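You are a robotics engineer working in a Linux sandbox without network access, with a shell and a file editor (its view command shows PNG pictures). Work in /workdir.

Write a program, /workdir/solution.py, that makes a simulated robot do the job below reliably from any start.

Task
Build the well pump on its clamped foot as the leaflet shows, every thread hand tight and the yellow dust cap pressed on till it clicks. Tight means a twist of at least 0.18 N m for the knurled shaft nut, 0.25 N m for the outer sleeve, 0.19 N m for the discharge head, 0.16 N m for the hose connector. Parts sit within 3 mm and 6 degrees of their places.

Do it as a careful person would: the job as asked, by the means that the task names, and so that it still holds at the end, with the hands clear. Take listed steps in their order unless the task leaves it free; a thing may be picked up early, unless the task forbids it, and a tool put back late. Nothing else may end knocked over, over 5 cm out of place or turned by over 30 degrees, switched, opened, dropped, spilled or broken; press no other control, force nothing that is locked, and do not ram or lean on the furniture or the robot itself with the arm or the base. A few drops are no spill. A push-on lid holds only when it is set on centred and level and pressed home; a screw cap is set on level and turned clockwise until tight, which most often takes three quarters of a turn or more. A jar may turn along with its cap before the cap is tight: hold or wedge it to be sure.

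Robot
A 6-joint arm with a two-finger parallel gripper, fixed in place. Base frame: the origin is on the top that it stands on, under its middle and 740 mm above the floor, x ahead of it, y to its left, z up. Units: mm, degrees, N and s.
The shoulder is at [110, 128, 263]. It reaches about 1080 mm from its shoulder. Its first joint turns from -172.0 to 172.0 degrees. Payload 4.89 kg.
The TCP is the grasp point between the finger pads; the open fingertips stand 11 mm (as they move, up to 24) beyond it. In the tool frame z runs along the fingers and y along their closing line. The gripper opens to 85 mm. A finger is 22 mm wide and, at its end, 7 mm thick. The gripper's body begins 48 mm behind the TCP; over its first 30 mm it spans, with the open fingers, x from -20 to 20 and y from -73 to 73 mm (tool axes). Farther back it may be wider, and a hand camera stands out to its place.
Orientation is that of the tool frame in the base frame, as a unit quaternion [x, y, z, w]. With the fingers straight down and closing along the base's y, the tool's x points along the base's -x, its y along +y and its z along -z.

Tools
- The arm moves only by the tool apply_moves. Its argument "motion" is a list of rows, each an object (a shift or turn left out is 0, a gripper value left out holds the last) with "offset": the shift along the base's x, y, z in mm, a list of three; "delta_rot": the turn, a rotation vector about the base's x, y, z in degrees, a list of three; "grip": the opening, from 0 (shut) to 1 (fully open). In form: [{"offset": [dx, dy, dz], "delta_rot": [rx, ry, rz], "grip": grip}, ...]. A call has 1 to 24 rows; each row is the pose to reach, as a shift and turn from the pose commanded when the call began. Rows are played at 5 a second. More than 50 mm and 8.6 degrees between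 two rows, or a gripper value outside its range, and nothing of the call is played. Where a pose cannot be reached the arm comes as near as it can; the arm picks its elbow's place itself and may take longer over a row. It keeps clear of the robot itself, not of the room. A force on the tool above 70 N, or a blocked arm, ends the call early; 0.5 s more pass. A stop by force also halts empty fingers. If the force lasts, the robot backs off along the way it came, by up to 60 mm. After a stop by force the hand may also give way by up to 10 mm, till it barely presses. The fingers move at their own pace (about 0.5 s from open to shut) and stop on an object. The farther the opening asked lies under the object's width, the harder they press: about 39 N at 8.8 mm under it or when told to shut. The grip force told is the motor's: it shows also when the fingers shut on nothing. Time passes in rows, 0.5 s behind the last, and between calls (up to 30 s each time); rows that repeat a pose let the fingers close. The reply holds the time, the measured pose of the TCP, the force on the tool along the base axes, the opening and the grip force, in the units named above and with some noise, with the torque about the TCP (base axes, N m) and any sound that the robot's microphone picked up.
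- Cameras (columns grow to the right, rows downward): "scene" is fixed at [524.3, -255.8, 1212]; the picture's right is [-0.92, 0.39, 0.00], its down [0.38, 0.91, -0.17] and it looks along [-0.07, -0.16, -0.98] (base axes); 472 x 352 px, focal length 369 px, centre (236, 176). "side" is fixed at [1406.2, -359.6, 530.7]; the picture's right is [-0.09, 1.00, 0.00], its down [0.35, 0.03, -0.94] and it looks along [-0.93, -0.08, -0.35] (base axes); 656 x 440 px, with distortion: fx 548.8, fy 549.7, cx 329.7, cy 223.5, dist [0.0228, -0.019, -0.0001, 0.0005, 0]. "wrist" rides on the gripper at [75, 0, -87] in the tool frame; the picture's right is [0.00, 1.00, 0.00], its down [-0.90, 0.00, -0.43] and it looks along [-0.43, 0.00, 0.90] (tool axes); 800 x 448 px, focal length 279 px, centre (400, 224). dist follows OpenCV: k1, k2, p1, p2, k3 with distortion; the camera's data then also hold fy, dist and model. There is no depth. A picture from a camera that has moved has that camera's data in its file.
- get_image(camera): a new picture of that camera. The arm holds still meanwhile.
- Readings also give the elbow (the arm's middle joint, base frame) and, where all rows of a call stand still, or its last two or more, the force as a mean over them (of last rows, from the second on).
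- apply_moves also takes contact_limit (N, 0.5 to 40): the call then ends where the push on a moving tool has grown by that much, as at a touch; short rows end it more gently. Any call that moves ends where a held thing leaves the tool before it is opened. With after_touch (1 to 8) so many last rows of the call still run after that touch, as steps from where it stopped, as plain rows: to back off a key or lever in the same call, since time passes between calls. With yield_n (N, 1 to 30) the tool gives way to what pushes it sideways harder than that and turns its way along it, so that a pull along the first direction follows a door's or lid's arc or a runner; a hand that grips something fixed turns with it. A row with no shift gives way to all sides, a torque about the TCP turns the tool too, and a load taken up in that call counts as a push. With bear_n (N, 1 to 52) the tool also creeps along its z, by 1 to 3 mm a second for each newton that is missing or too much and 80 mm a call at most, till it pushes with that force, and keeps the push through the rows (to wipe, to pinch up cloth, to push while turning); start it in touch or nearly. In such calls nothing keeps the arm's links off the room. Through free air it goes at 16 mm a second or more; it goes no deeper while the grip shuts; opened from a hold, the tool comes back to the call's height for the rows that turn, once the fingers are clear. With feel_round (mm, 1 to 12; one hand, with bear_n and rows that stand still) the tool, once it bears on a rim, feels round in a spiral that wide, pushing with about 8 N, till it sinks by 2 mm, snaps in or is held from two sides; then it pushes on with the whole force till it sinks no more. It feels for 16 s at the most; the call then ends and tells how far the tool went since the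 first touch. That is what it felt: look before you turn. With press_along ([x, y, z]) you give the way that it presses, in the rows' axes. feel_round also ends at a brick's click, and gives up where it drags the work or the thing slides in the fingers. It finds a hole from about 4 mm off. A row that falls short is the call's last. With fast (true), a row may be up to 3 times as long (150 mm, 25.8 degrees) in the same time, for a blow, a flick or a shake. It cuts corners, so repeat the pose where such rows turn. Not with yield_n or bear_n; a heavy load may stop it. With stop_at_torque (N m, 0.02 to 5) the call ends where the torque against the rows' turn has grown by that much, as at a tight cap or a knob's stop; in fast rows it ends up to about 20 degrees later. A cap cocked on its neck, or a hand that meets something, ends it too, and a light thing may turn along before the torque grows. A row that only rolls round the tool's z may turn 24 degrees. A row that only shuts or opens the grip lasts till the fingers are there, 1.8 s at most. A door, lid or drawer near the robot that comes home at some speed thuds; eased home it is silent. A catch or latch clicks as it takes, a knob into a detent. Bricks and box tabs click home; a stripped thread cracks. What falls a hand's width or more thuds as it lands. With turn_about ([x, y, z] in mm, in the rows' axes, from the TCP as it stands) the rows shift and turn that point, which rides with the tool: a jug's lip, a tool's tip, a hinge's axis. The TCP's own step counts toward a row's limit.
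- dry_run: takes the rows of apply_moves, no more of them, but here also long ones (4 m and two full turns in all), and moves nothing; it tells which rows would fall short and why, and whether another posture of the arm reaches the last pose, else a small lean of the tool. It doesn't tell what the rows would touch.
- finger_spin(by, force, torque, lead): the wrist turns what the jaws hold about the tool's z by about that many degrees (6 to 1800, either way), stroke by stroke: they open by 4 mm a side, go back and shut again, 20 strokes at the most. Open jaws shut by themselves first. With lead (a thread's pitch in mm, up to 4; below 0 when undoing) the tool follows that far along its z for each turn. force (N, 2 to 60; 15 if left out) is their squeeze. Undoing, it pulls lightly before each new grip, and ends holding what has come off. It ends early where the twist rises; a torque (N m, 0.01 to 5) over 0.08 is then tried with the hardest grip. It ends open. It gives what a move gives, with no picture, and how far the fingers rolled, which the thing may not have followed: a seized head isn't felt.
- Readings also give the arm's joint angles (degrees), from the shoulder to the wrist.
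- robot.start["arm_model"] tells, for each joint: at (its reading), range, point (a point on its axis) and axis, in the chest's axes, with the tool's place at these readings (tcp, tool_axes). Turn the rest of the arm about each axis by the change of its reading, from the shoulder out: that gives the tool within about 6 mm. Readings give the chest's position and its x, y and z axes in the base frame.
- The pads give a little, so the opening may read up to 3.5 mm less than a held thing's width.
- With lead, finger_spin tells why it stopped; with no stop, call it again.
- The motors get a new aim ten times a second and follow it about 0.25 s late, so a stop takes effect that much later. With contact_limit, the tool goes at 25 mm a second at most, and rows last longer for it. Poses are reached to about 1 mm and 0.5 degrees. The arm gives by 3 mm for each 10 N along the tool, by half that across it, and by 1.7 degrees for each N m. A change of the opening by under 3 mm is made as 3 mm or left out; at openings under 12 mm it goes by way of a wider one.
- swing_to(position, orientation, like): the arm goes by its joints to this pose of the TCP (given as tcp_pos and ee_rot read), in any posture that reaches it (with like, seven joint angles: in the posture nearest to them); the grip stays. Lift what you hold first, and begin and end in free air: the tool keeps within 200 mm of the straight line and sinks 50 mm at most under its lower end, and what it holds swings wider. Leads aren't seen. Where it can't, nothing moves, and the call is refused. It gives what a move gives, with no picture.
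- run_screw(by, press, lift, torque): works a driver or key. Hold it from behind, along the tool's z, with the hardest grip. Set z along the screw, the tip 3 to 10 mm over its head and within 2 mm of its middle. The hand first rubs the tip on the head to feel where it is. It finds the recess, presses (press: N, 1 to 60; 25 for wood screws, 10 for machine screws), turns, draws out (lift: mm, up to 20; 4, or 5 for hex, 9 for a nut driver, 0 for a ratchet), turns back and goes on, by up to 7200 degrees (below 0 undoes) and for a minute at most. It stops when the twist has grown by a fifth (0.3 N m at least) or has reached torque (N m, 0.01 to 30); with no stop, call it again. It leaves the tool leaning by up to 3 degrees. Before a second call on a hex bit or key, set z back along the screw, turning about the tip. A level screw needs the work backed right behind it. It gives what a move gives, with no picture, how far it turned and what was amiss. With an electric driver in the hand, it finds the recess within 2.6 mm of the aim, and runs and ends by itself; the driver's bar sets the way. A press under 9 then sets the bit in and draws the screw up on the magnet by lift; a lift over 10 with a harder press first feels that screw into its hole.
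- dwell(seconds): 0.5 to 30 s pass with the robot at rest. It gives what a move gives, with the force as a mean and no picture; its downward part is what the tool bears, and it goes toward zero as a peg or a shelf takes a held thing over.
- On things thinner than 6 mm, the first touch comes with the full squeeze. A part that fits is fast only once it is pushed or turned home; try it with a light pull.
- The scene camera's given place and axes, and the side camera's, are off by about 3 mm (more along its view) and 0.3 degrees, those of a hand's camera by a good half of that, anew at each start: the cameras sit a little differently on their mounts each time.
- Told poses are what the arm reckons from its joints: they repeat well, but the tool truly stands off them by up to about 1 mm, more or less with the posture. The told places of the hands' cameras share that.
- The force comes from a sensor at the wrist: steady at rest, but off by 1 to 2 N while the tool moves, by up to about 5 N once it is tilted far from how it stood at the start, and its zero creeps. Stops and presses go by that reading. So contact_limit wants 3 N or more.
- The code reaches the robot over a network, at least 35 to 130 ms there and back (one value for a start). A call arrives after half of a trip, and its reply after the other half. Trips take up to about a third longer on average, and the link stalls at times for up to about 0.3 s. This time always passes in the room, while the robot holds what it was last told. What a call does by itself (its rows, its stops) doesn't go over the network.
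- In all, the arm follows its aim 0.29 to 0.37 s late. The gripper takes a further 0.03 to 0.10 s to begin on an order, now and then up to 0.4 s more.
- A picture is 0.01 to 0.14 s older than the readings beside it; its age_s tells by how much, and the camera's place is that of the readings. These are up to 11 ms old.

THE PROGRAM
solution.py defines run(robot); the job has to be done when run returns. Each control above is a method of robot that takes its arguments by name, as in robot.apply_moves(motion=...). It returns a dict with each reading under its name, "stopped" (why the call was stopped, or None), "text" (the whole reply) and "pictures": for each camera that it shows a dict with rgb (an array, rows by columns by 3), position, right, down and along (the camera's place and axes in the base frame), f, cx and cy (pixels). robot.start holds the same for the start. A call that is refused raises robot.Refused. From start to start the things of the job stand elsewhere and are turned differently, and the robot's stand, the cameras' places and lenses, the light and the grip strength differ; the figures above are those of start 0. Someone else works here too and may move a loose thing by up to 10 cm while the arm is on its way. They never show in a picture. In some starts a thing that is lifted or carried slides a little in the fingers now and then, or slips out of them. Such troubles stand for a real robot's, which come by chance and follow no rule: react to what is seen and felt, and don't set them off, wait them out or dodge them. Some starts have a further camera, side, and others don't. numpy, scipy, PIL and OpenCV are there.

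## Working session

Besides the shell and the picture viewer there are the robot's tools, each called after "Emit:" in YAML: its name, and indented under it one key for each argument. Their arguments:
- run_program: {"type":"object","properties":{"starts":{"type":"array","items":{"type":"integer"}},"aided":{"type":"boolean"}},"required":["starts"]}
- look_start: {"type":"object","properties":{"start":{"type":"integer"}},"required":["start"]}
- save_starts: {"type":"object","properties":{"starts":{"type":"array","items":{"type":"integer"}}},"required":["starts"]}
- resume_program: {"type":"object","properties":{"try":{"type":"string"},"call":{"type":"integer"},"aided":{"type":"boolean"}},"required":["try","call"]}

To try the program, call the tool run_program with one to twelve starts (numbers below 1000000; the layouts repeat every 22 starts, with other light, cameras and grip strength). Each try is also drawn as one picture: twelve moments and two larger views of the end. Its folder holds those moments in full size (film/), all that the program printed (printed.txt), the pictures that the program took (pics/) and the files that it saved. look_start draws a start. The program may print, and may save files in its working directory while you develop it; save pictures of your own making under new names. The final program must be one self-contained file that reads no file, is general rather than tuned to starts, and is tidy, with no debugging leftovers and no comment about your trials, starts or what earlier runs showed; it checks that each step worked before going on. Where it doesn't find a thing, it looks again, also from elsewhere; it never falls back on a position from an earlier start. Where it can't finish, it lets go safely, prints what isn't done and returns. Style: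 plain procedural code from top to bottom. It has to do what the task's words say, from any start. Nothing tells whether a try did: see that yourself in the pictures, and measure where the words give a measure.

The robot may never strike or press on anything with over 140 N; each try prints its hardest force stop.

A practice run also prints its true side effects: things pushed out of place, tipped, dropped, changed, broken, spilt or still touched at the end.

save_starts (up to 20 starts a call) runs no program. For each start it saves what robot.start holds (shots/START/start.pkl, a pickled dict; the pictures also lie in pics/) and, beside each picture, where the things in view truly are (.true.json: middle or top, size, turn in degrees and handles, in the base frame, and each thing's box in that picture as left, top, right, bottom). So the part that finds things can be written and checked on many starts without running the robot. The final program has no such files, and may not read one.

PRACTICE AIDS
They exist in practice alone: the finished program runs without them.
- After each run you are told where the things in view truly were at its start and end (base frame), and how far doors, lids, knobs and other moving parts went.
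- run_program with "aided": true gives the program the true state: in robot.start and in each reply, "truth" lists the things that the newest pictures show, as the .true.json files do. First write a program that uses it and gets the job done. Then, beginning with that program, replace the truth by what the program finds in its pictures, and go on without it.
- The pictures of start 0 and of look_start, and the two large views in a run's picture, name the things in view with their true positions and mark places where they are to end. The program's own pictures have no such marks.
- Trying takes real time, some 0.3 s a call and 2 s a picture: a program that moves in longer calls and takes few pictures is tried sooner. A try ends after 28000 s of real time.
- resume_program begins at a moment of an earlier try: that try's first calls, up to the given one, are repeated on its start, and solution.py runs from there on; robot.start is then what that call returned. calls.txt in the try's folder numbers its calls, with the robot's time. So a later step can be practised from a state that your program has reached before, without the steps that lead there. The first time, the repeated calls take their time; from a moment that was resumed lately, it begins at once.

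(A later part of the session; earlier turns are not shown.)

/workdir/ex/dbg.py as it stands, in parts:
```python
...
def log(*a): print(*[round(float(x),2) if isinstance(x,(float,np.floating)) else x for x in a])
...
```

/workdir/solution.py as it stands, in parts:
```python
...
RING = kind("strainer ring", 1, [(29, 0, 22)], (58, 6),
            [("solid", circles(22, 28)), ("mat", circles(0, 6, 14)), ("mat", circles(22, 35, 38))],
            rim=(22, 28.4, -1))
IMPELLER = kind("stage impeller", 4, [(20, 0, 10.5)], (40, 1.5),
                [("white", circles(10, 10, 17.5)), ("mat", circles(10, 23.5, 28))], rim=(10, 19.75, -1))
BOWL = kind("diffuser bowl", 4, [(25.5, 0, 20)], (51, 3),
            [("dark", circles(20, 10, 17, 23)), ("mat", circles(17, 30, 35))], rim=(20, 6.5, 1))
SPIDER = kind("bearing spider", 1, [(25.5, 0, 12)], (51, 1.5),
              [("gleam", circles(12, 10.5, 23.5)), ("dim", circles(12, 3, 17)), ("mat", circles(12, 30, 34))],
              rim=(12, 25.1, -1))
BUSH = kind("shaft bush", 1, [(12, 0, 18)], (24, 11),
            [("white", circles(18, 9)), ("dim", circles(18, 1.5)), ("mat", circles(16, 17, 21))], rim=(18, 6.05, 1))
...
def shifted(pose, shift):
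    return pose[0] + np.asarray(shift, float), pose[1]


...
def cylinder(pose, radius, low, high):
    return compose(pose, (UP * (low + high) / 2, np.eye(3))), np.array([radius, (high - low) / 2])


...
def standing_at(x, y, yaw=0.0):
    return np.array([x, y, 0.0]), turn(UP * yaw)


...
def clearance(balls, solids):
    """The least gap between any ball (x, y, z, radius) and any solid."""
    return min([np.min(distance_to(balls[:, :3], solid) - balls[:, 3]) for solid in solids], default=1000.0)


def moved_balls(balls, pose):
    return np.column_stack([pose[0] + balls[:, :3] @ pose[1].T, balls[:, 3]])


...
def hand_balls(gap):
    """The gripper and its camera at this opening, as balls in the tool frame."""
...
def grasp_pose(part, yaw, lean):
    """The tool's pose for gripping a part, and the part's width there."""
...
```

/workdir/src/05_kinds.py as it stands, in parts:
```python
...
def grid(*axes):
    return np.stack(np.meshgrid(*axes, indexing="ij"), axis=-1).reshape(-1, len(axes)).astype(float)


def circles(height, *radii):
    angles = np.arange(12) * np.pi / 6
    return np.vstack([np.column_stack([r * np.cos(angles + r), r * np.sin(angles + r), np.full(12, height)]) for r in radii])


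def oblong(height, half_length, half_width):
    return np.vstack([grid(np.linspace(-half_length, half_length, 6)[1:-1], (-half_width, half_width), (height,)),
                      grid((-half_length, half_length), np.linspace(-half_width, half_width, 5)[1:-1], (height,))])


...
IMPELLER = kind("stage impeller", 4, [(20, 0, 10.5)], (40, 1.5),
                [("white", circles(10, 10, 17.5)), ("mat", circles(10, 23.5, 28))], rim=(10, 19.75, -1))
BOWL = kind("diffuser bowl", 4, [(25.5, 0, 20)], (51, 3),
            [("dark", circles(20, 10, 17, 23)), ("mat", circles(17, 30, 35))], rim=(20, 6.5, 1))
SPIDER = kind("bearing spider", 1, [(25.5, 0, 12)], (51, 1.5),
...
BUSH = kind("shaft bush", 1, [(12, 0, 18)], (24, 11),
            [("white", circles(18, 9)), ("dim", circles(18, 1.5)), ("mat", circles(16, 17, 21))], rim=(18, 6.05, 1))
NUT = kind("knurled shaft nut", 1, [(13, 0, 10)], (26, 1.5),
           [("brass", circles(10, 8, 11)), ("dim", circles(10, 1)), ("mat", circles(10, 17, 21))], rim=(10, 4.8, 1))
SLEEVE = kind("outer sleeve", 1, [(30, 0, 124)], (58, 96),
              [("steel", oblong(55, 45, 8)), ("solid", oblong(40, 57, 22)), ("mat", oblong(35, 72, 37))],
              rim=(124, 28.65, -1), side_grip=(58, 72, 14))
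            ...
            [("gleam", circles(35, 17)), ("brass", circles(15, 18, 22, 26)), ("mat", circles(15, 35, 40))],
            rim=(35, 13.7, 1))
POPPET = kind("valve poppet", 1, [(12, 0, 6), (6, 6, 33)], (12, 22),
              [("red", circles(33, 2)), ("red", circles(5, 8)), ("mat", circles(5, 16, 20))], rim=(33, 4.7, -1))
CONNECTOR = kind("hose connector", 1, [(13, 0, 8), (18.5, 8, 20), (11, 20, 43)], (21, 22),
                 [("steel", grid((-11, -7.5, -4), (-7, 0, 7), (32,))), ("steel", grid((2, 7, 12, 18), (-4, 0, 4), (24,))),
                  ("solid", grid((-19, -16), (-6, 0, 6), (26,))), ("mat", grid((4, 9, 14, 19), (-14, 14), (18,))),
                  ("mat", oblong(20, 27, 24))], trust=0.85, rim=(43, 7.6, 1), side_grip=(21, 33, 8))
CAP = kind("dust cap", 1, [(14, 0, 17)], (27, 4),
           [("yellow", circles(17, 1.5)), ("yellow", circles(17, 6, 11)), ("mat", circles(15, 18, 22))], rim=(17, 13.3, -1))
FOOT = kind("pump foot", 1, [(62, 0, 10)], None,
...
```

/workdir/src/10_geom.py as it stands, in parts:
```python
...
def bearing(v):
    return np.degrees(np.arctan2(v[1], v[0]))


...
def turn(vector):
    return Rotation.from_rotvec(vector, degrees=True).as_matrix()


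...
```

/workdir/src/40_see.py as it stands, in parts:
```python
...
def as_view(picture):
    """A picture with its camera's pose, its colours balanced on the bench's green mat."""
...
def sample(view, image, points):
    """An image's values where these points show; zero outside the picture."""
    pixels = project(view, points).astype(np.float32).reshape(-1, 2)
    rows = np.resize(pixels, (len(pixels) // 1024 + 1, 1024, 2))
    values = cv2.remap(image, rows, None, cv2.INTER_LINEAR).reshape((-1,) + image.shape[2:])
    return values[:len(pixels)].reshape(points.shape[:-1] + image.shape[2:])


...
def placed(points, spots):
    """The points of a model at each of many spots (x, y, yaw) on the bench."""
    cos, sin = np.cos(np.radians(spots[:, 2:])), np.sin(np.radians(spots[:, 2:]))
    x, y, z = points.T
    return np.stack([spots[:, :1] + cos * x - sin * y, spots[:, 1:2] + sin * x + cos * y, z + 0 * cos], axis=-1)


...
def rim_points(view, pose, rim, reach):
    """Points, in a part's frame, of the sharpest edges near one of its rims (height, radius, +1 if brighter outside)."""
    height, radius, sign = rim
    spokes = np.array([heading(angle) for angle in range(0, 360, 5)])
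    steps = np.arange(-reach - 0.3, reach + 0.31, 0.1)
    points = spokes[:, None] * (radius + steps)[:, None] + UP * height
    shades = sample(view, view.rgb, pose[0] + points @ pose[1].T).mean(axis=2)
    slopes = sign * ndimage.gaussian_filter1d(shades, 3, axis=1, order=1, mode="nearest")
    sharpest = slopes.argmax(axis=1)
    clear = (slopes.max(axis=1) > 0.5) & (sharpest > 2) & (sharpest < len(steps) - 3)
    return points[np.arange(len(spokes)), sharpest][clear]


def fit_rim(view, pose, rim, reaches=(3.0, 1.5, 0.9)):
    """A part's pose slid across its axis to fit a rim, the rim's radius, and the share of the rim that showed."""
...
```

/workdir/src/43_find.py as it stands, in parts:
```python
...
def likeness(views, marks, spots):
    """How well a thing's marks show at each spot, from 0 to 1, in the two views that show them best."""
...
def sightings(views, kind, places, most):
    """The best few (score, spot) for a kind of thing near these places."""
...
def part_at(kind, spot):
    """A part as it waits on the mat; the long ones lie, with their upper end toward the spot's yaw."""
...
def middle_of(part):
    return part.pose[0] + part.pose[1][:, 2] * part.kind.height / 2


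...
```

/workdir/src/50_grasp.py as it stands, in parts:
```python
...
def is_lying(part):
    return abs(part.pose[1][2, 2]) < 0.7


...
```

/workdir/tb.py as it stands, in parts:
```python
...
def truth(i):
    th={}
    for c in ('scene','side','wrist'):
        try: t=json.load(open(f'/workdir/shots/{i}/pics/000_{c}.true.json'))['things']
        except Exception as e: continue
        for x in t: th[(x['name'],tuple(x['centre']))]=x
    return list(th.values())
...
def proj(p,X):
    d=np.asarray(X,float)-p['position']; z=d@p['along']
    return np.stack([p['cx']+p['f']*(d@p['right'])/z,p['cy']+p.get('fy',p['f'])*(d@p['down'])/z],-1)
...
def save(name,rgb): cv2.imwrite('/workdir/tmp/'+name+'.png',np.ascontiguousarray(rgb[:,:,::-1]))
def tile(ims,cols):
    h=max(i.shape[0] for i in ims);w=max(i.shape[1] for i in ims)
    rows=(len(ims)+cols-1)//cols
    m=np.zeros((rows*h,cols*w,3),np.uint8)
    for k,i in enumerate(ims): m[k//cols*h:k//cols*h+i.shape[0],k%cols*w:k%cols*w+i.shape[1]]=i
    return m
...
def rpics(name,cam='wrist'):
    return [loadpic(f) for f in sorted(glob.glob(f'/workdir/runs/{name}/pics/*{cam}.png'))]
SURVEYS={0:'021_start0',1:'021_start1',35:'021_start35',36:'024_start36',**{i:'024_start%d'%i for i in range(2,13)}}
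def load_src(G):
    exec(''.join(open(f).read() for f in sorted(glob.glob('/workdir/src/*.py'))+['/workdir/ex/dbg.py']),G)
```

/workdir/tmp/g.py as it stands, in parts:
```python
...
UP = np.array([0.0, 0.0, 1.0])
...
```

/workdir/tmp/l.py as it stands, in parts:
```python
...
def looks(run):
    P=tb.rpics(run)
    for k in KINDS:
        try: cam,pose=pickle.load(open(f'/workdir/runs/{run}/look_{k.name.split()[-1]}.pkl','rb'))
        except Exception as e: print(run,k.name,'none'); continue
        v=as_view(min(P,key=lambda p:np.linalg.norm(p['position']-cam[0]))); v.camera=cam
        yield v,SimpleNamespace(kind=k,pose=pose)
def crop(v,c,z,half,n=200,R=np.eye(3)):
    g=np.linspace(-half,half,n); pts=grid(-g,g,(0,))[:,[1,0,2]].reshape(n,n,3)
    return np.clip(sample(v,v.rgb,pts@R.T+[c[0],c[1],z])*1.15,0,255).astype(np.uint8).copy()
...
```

View /workdir/tmp/a.png

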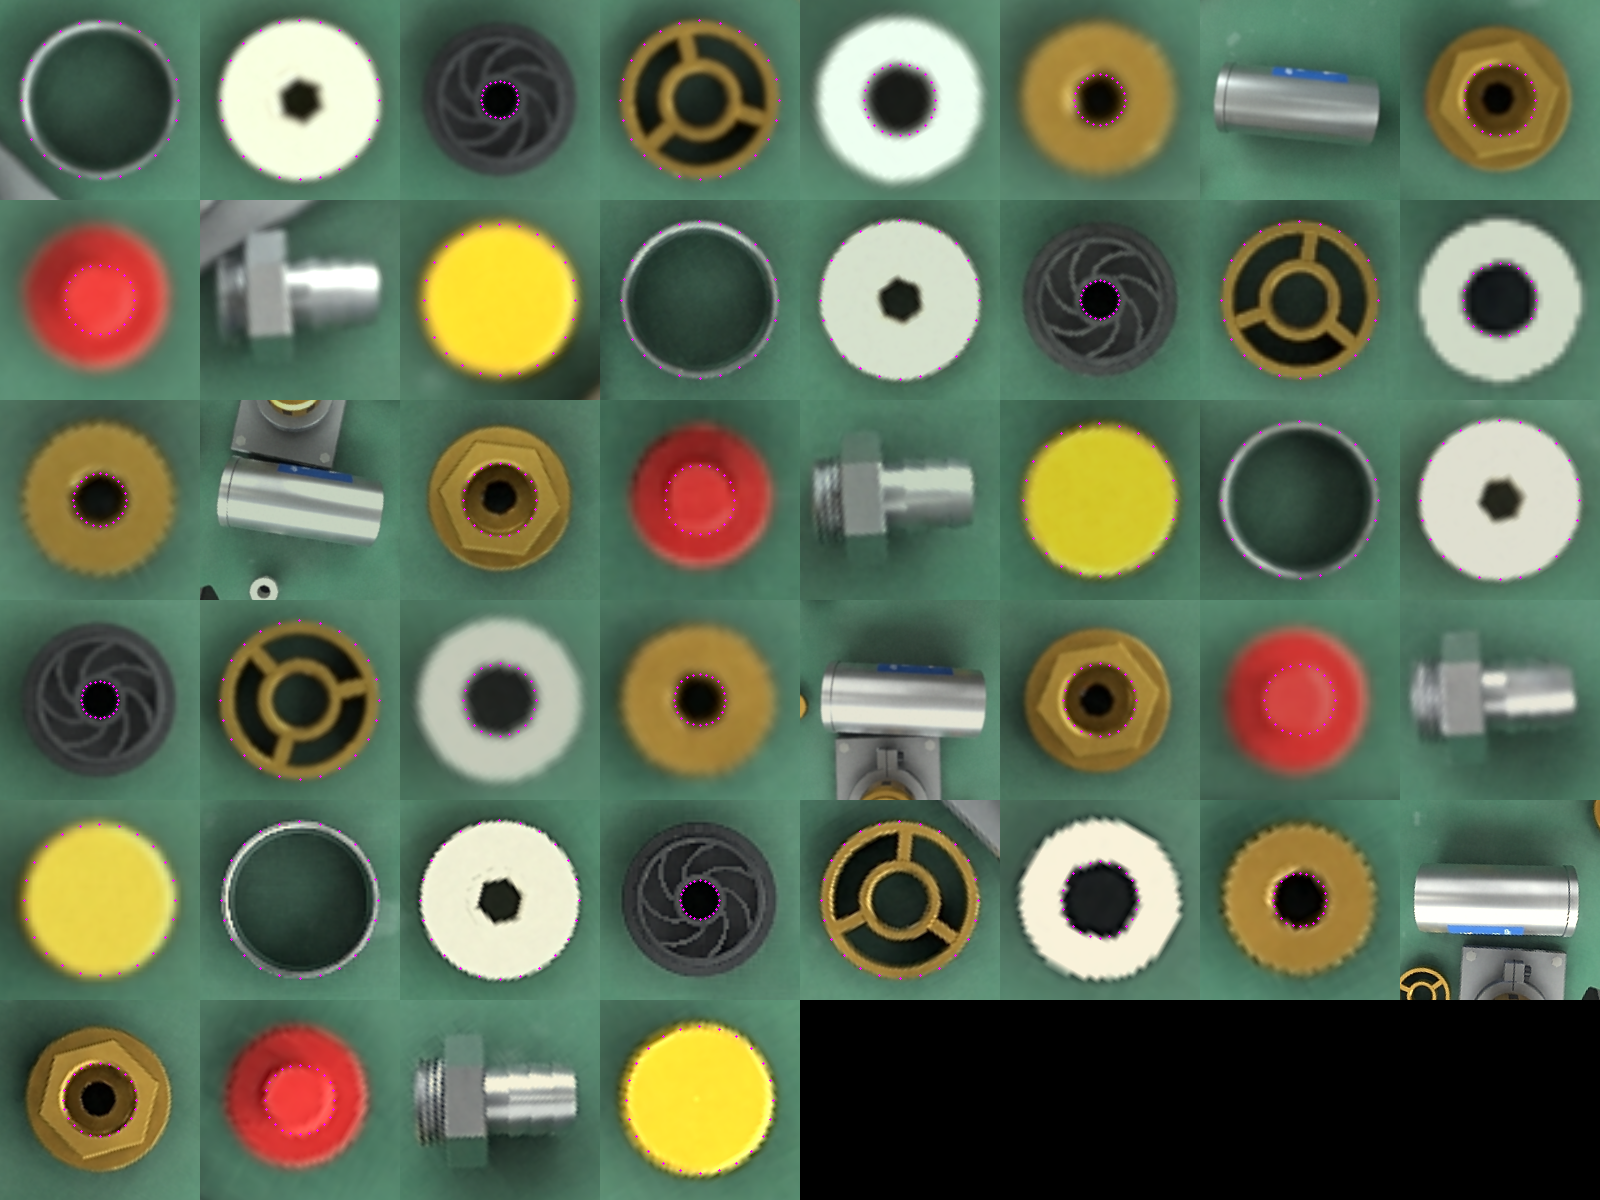

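```bash
cd /workdir && python3 - <<'E'
s=open('src/40_see.py').read()
s=s.replace('''    """Points, in a part's frame, of the sharpest edges near one of its rims (height, radius, +1 if brighter outside)."""
    height, radius, sign = rim
''','''    """Points, in a part's frame, of the sharpest edges near a rim: (height, radius, how the colour changes outward)."""
    height, radius, change = rim
''').replace('''    shades = sample(view, view.rgb, pose[0] + points @ pose[1].T).mean(axis=2)
    slopes = sign * ndimage''','''    shades = (sample(view, view.rgb, pose[0] + points @ pose[1].T) * change).mean(axis=2)
    slopes = ndimage''')
open('src/40_see.py','w').write(s)
s=open('src/05_kinds.py').read()
s=s.replace('rim=(33, 4.7, -1)','rim=(4, 11, (-1.5, 1.5, 0))').replace('rim=(17, 13.3, -1)','rim=(16.5, 13.3, (-1.5, -0.5, 1))')
s=s.replace('rim=(20, 6.5, 1)','rim=(20, 6.2, 1)').replace('rim=(18, 6.05, 1)','rim=(18, 5.7, 1)').replace('rim=(10, 4.8, 1)','rim=(10, 4.4, 1)').replace('rim=(35, 13.7, 1)','rim=(35, 13.4, 1)').replace('rim=(10, 19.75, -1)','rim=(10, 19.9, -1)')
s=s.replace('[("dark", circles(20, 10, 17, 23)), ("mat", circles(17, 30, 35))]','[("dark", circles(20, 10, 17, 24)), ("mat", circles(18, 28.5, 34))]')
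s=s.replace('("solid", oblong(40, 57, 22)), ("mat", oblong(35, 72, 37))','("solid", oblong(45, 60, 22)), ("mat", oblong(45, 69, 34))')
open('src/05_kinds.py','w').write(s)
E
cat >> src/43_find.py <<'E'


def edge_bearing(view, spot, half_length, half_width, height):
    """The yaw near the spot's that runs along and across the straight edges of a thing."""
    along, across = np.arange(-half_length, half_length, 0.5), np.arange(-half_width, half_width, 0.5)
    shades = sample(view, view.rgb, placed(grid(along, across, (height,)), spot[None])[0]).mean(axis=1)
    shades = shades.reshape(len(along), len(across))
    slope = ndimage.gaussian_filter(shades, 2, order=(1, 0)) + 1j * ndimage.gaussian_filter(shades, 2, order=(0, 1))
    slope = slope[5:-5, 5:-5]
    return spot[2] + np.degrees(np.angle(np.sum(slope ** 4 / (np.abs(slope) ** 2.5 + 1e-6)))) / 4


def band_contrast(view, spot):
    """How plainly the seam of the sleeve's band shows near the end that the spot's yaw points away from."""
    across = np.arange(-14, 15, 2.0)
    points = grid(np.arange(-63, -45, 0.25), across, (0,))
    points[:, 2] = 29.5 + np.sqrt(29 ** 2 - points[:, 1] ** 2)
    shades = sample(view, view.rgb, placed(points, spot[None])[0]).mean(axis=1).reshape(-1, len(across))
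    profile = np.log(shades + 10).mean(axis=1)
    return np.max(np.minimum(profile[:-12], profile[12:]) - profile[6:-6])


def fit_lying(view, part):
    """A lying part's place and direction from a close picture, and how like it the picture is."""
    kind, middle = part.kind, middle_of(part)
    spot = np.array([middle[0], middle[1], bearing(part.pose[1][:, 2])])
    nudges = grid(np.arange(-9, 9.1, 0.75), np.arange(-9, 9.1, 0.75), (0,))
    for _ in range(3):
        spot[2] = edge_bearing(view, spot, *((48, 22, 52) if kind is SLEEVE else (23, 13, 29)))
        scores = likeness([view], kind.marks, spot + nudges)
        spot = spot + np.average(nudges, axis=0, weights=np.exp(80 * (scores - scores.max())))
    if kind is SLEEVE:
        log('band', band_contrast(view, spot), band_contrast(view, spot + [0, 0, 180]))  #DBG
        spot = max(spot, spot + [0, 0, 180], key=lambda trial: band_contrast(view, trial))
    return part_at(kind, spot).pose, scores.max()
E
cat > tmp/l2.py <<'E'
import sys; sys.path.insert(0,'/workdir/tmp')
from l import *
ims=[]
def do(v,p):
    k=p.kind
    p.pose,sc=fit_lying(v,p); m=middle_of(p)
    im=crop(v,m,50 if k is SLEEVE else 24,k.height*.62,R=turn(UP*bearing(p.pose[1][:,2]))); im[100,::5]=(255,0,255); im[::5,100]=(255,0,255); ims.append(im)
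for run in ['025_start15','025_start16','025_start17','025_start18']:
    for v,p in looks(run):
        if is_lying(p): do(v,p)
        elif p.kind in (POPPET,CAP): 
            q=fit_rim(v,p.pose,p.kind.rim); print(p.kind.name,q[1],q[2])
for i,n in tb.SURVEYS.items():
    for k in (SLEEVE,CONNECTOR):
        c=np.array([t for t in tb.truth(i) if t['name']==k.name][0]['centre'])
        P=sorted(tb.rpics(n)[1:],key=lambda p:np.linalg.norm(p['position']-c)+1000*(not 40<tb.proj(p,c)[1]<230))
        v=as_view(P[0]); f=sightings([v],k,c[:2]+grid(np.arange(-10,11,5),np.arange(-10,11,5)),1)
        if f: do(v,part_at(k,f[0][1]))
tb.save('a',tb.tile(ims,8))
E
python3 tmp/l2.py | paste -sd' '
```

```text
band 0.19 0.0 valve poppet 11.590299693120068 1.0 dust cap 13.434302856250856 1.0 band 0.32 0.0 valve poppet 11.57352807464424 1.0 dust cap 13.427871830865111 0.8888888888888888 band 0.16 0.0 valve poppet 11.569289550128223 1.0 dust cap 13.445681364678137 0.9722222222222222 band 0.0 0.66 valve poppet 11.590994691918311 1.0 dust cap 13.041658038106792 0.6666666666666666 band 0.08 0.04 band 0.0 0.03 band 0.33 -0.0 band 0.0 0.06 band 0.0 0.11 band 0.51 0.14 band 0.12 0.0 band 0.12 0.0 band 0.0 0.11 band 0.0 0.13 band 0.1 0.0 band 0.03 0.01 band 0.0 0.08 band 0.01 0.01 band 0.0 0.01
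```

View /workdir/tmp/a.png

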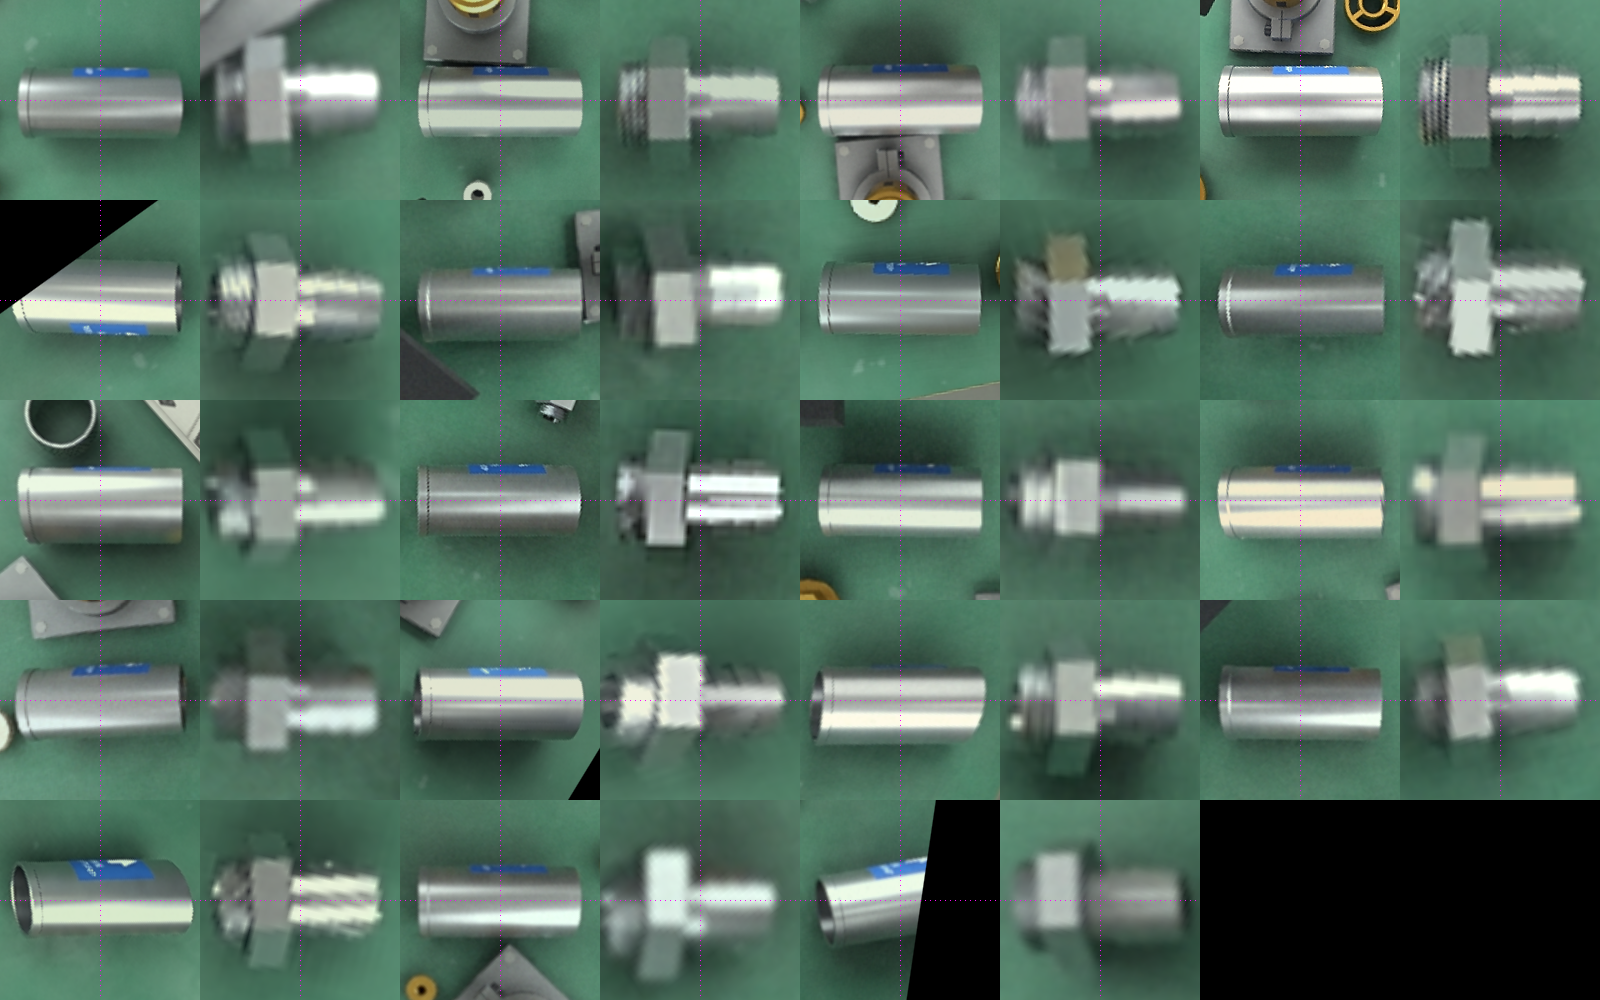

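```bash
cd /workdir && for r in 018 019 020; do echo == $r; sed -n '/^def run/,$p' runs/${r}_start3/solution.py | cut -c1-230| head -22; done; ./pr 20 170 | sed -e 's/ t [0-9.]* / /; s/ T \[[^]]*\]//' | tail -22
python3 - <<'E'
import tb; tb.load_src(globals())
for k,seat in ((RING,22),(IMPELLER,57),(BOWL,54),(IMPELLER,108),(SPIDER,122),(BUSH,124.5)):
    out=[]
    for lean in (-50,-45,-40,-35,-30,-25,-20,-15,-10,0):
        p=SimpleNamespace(kind=k,pose=standing_at(0,0)); p.pose=shifted(p.pose,UP*seat); pose,w=grasp_pose(p,0,lean)
        S=[cylinder(standing_at(0,0),*s) for s in [(36,0,22),(26,0,max(55,seat+3) if k in (IMPELLER,BUSH) and 0 else 55),(5.8,0,137),(4,0,152)]]
        out.append('%d:%.0f'%(lean,min(clearance(moved_balls(hand_balls(g),shifted(pose,UP*z)),S) for g in (w,w+14) for z in (0,15,30))))
    print(k.name,out)
E
```

```text
== 018
def run(robot):
    cell=remake(robot,('hose connector',)); cell.parts=cell.parts[1:]; cell.parts[-1].pose=standing_at(414,-271)
    cell.pump=[(36,0,22),(30,0,175),(23,0,195),(18,0,208),(11,0,232)]
    set_gap(cell,50); glide(cell,shifted(cell.aim,-UP*12))
    for k in range(8):
        spin(cell,by=360,lead=1.5,torque=0.3,force=15)
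        truths(cell,['connector'])
        if cell.reply['stopped']: break
    twist_test(cell,'connector',9,4)
    set_gap(cell,50); glide(cell,shifted(cell.aim,UP*55)); shot(cell)
    part=get(cell,CAP); pick(cell,part,[0]); play(cell,[cell.aim]*3); brief(cell,'lifted')
    at=over(cell,part,234,best_spin(cell,part,(210,234),range(0,360,15)))
    feel_toward(cell,at(205),5); shot(cell); truths(cell,['cap'])
    for k in range(7):
        play(cell,[shifted(cell.aim,-UP*2.5)]*3); brief(cell,'push'); truths(cell,['cap'])
    set_gap(cell,42); glide(cell,shifted(cell.aim,UP*45)); shot(cell); truths(cell,['cap'])
    print(part.in_hand)
== 019
def run(robot):
    cell=remake(robot,('hose connector',)); cell.parts=cell.parts[1:]; cell.parts[-1].pose=standing_at(414,-271)
    cell.pump=[(36,0,22),(30,0,175),(23,0,195),(18,0,208),(11,0,232)]
    for yaw in (310,220,40):
        p=look_down(cell,C[:2],229+150,yaw); log('conn',locate(p,'hose connector',C+UP*186)-C)
    part=get(cell,CAP); M['dust cap']=(17,13.4,-1)
    for yaw in (220,40,310):
        p=look_down(cell,part.pose[0][:2],165,yaw); part.pose=(locate(p,'dust cap',part.pose[0]),part.pose[1]); log(part.pose[0])
    pick(cell,part,[0],[310],look=False); play(cell,[cell.aim]*3); brief(cell,'lifted')
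    at=over(cell,part,234,best_spin(cell,part,(210,234),range(0,360,15)))
    feel_toward(cell,at(205),5); shot(cell); truths(cell,['cap'])
    for k in range(7):
        play(cell,[shifted(cell.aim,-UP*2.5)]*3); brief(cell,'push'); truths(cell,['cap'])
    set_gap(cell,42); glide(cell,shifted(cell.aim,UP*45)); shot(cell); truths(cell,['cap'])
    print(part.in_hand)
== 020
def run(robot):
    cell=remake(robot,('hose connector',)); cell.parts=[]
    set_gap(cell,0); R=cell.aim[1]; at=lambda z:(C+UP*(z+23.7),R)
    glide(cell,at(240)); feel_toward(cell,at(225),4); log('top',cell.tool[0][2]-23.7)
    for k in range(8):
        play(cell,[shifted(cell.aim,-UP*2.2)]*3); brief(cell,'push %.1f'%(cell.tool[0][2]-23.7)); truths(cell,['cap'])
        if 'click' in cell.reply['text']: print(cell.reply['text']); print({k:v for k,v in cell.reply.items() if k not in('text','truth')})
    glide(cell,at(260)); shot(cell); truths(cell,['cap'])
   {'contact_limit': 4} [290.0, -431.1, 256.9]  F [-0.4, 1.0, 2.3] g 0.0 31.3 TOUCH 
top 233.2
   push 233.1 [290.0, -431.2, 256.8]  F [-0.1, 1.9, 6.0] g 0.0 32.0  ['mean force: [-0.37, 1.62, 5.95]']
   truth {'name': 'dust cap', 'centre': [290.0, -432.0, 225.0], 'size': [27.0, 27.0, 17.0], 'yaw': -75.0, 'tilt': 0, 'foot_top_z': [216.0, 233.0]}
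   push 232.9 [290.0, -431.2, 256.6]  F [-0.7, 3.0, 10.8] g 0.0 31.5  ['mean force: [-0.7, 2.93, 10.83]']
   truth {'name': 'dust cap', 'centre': [290.0, -432.0, 225.0], 'size': [27.0, 27.0, 17.0], 'yaw': -75.0, 'tilt': 0, 'foot_top_z': [216.0, 233.0]}
   push 232.7 [290.0, -431.2, 256.4]  F [-0.8, 4.4, 15.8] g 0.0 32.2  ['mean force: [-1.03, 4.33, 15.86]']
   truth {'name': 'dust cap', 'centre': [290.0, -432.0, 225.0], 'size': [27.0, 27.0, 17.0], 'yaw': -75.0, 'tilt': 0, 'foot_top_z': [216.0, 233.0]}
   push 232.7 [290.0, -431.2, 256.4]  F [-1.4, 5.6, 21.0] g 0.0 32.2  ['mean force: [-1.36, 5.67, 20.87]']
   truth {'name': 'dust cap', 'centre': [290.0, -432.0, 224.0], 'size': [27.0, 27.0, 17.0], 'yaw': -75.0, 'tilt': 0, 'foot_top_z': [216.0, 233.0]}
   push 232.5 [290.0, -431.2, 256.2]  F [-1.8, 7.1, 25.7] g 0.0 31.5  ['mean force: [-1.69, 6.89, 25.81]']
   truth {'name': 'dust cap', 'centre': [290.0, -432.0, 224.0], 'size': [27.0, 27.0, 17.0], 'yaw': -75.0, 'tilt': 0, 'foot_top_z': [216.0, 233.0]}
    [289.9, -430.8, 255.1]  F [-2.1, 9.9, 31.3] g 0.0 31.7  ['mean force: [-2.2, 9.47, 31.27]', 'heard: snap']
   push 231.4 [289.9, -430.8, 255.1]  F [-2.1, 9.9, 31.3] g 0.0 31.7  ['mean force: [-2.2, 9.47, 31.27]', 'heard: snap']
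   truth {'name': 'dust cap', 'centre': [290.0, -431.0, 223.0], 'size': [27.0, 27.0, 17.0], 'yaw': -75.0, 'tilt': 0, 'foot_top_z': [215.0, 232.0]}
   push 231.4 [289.9, -430.8, 255.1]  F [-2.5, 9.7, 36.0] g 0.0 32.0  ['mean force: [-2.22, 9.82, 35.59]']
   truth {'name': 'dust cap', 'centre': [290.0, -431.0, 223.0], 'size': [27.0, 27.0, 17.0], 'yaw': -75.0, 'tilt': 0, 'foot_top_z': [215.0, 232.0]}
   push 231.3 [289.9, -430.8, 255.0]  F [-2.5, 10.7, 40.7] g 0.0 31.6  ['mean force: [-2.48, 10.92, 40.57]']
   truth {'name': 'dust cap', 'centre': [290.0, -431.0, 223.0], 'size': [27.0, 27.0, 17.0], 'yaw': -75.0, 'tilt': 0, 'foot_top_z': [215.0, 232.0]}
   truth {'name': 'dust cap', 'centre': [290.0, -431.0, 224.0], 'size': [27.0, 27.0, 17.0], 'yaw': -75.0, 'tilt': 0, 'foot_top_z': [215.0, 232.0]}
strainer ring ['-50:3', '-45:3', '-40:3', '-35:3', '-30:3', '-25:3', '-20:-2', '-15:-11', '-10:-21', '0:-39']
stage impeller ['-50:4', '-45:4', '-40:4', '-35:4', '-30:4', '-25:4', '-20:4', '-15:0', '-10:-7', '0:-16']
diffuser bowl ['-50:3', '-45:3', '-40:3', '-35:3', '-30:3', '-25:3', '-20:3', '-15:-0', '-10:-8', '0:-19']
stage impeller ['-50:14', '-45:14', '-40:14', '-35:14', '-30:14', '-25:14', '-20:14', '-15:14', '-10:14', '0:15']
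bearing spider ['-50:20', '-45:20', '-40:20', '-35:20', '-30:20', '-25:20', '-20:20', '-15:20', '-10:20', '0:21']
shaft bush ['-50:7', '-45:6', '-40:7', '-35:7', '-30:7', '-25:7', '-20:8', '-15:8', '-10:8', '0:8']
```

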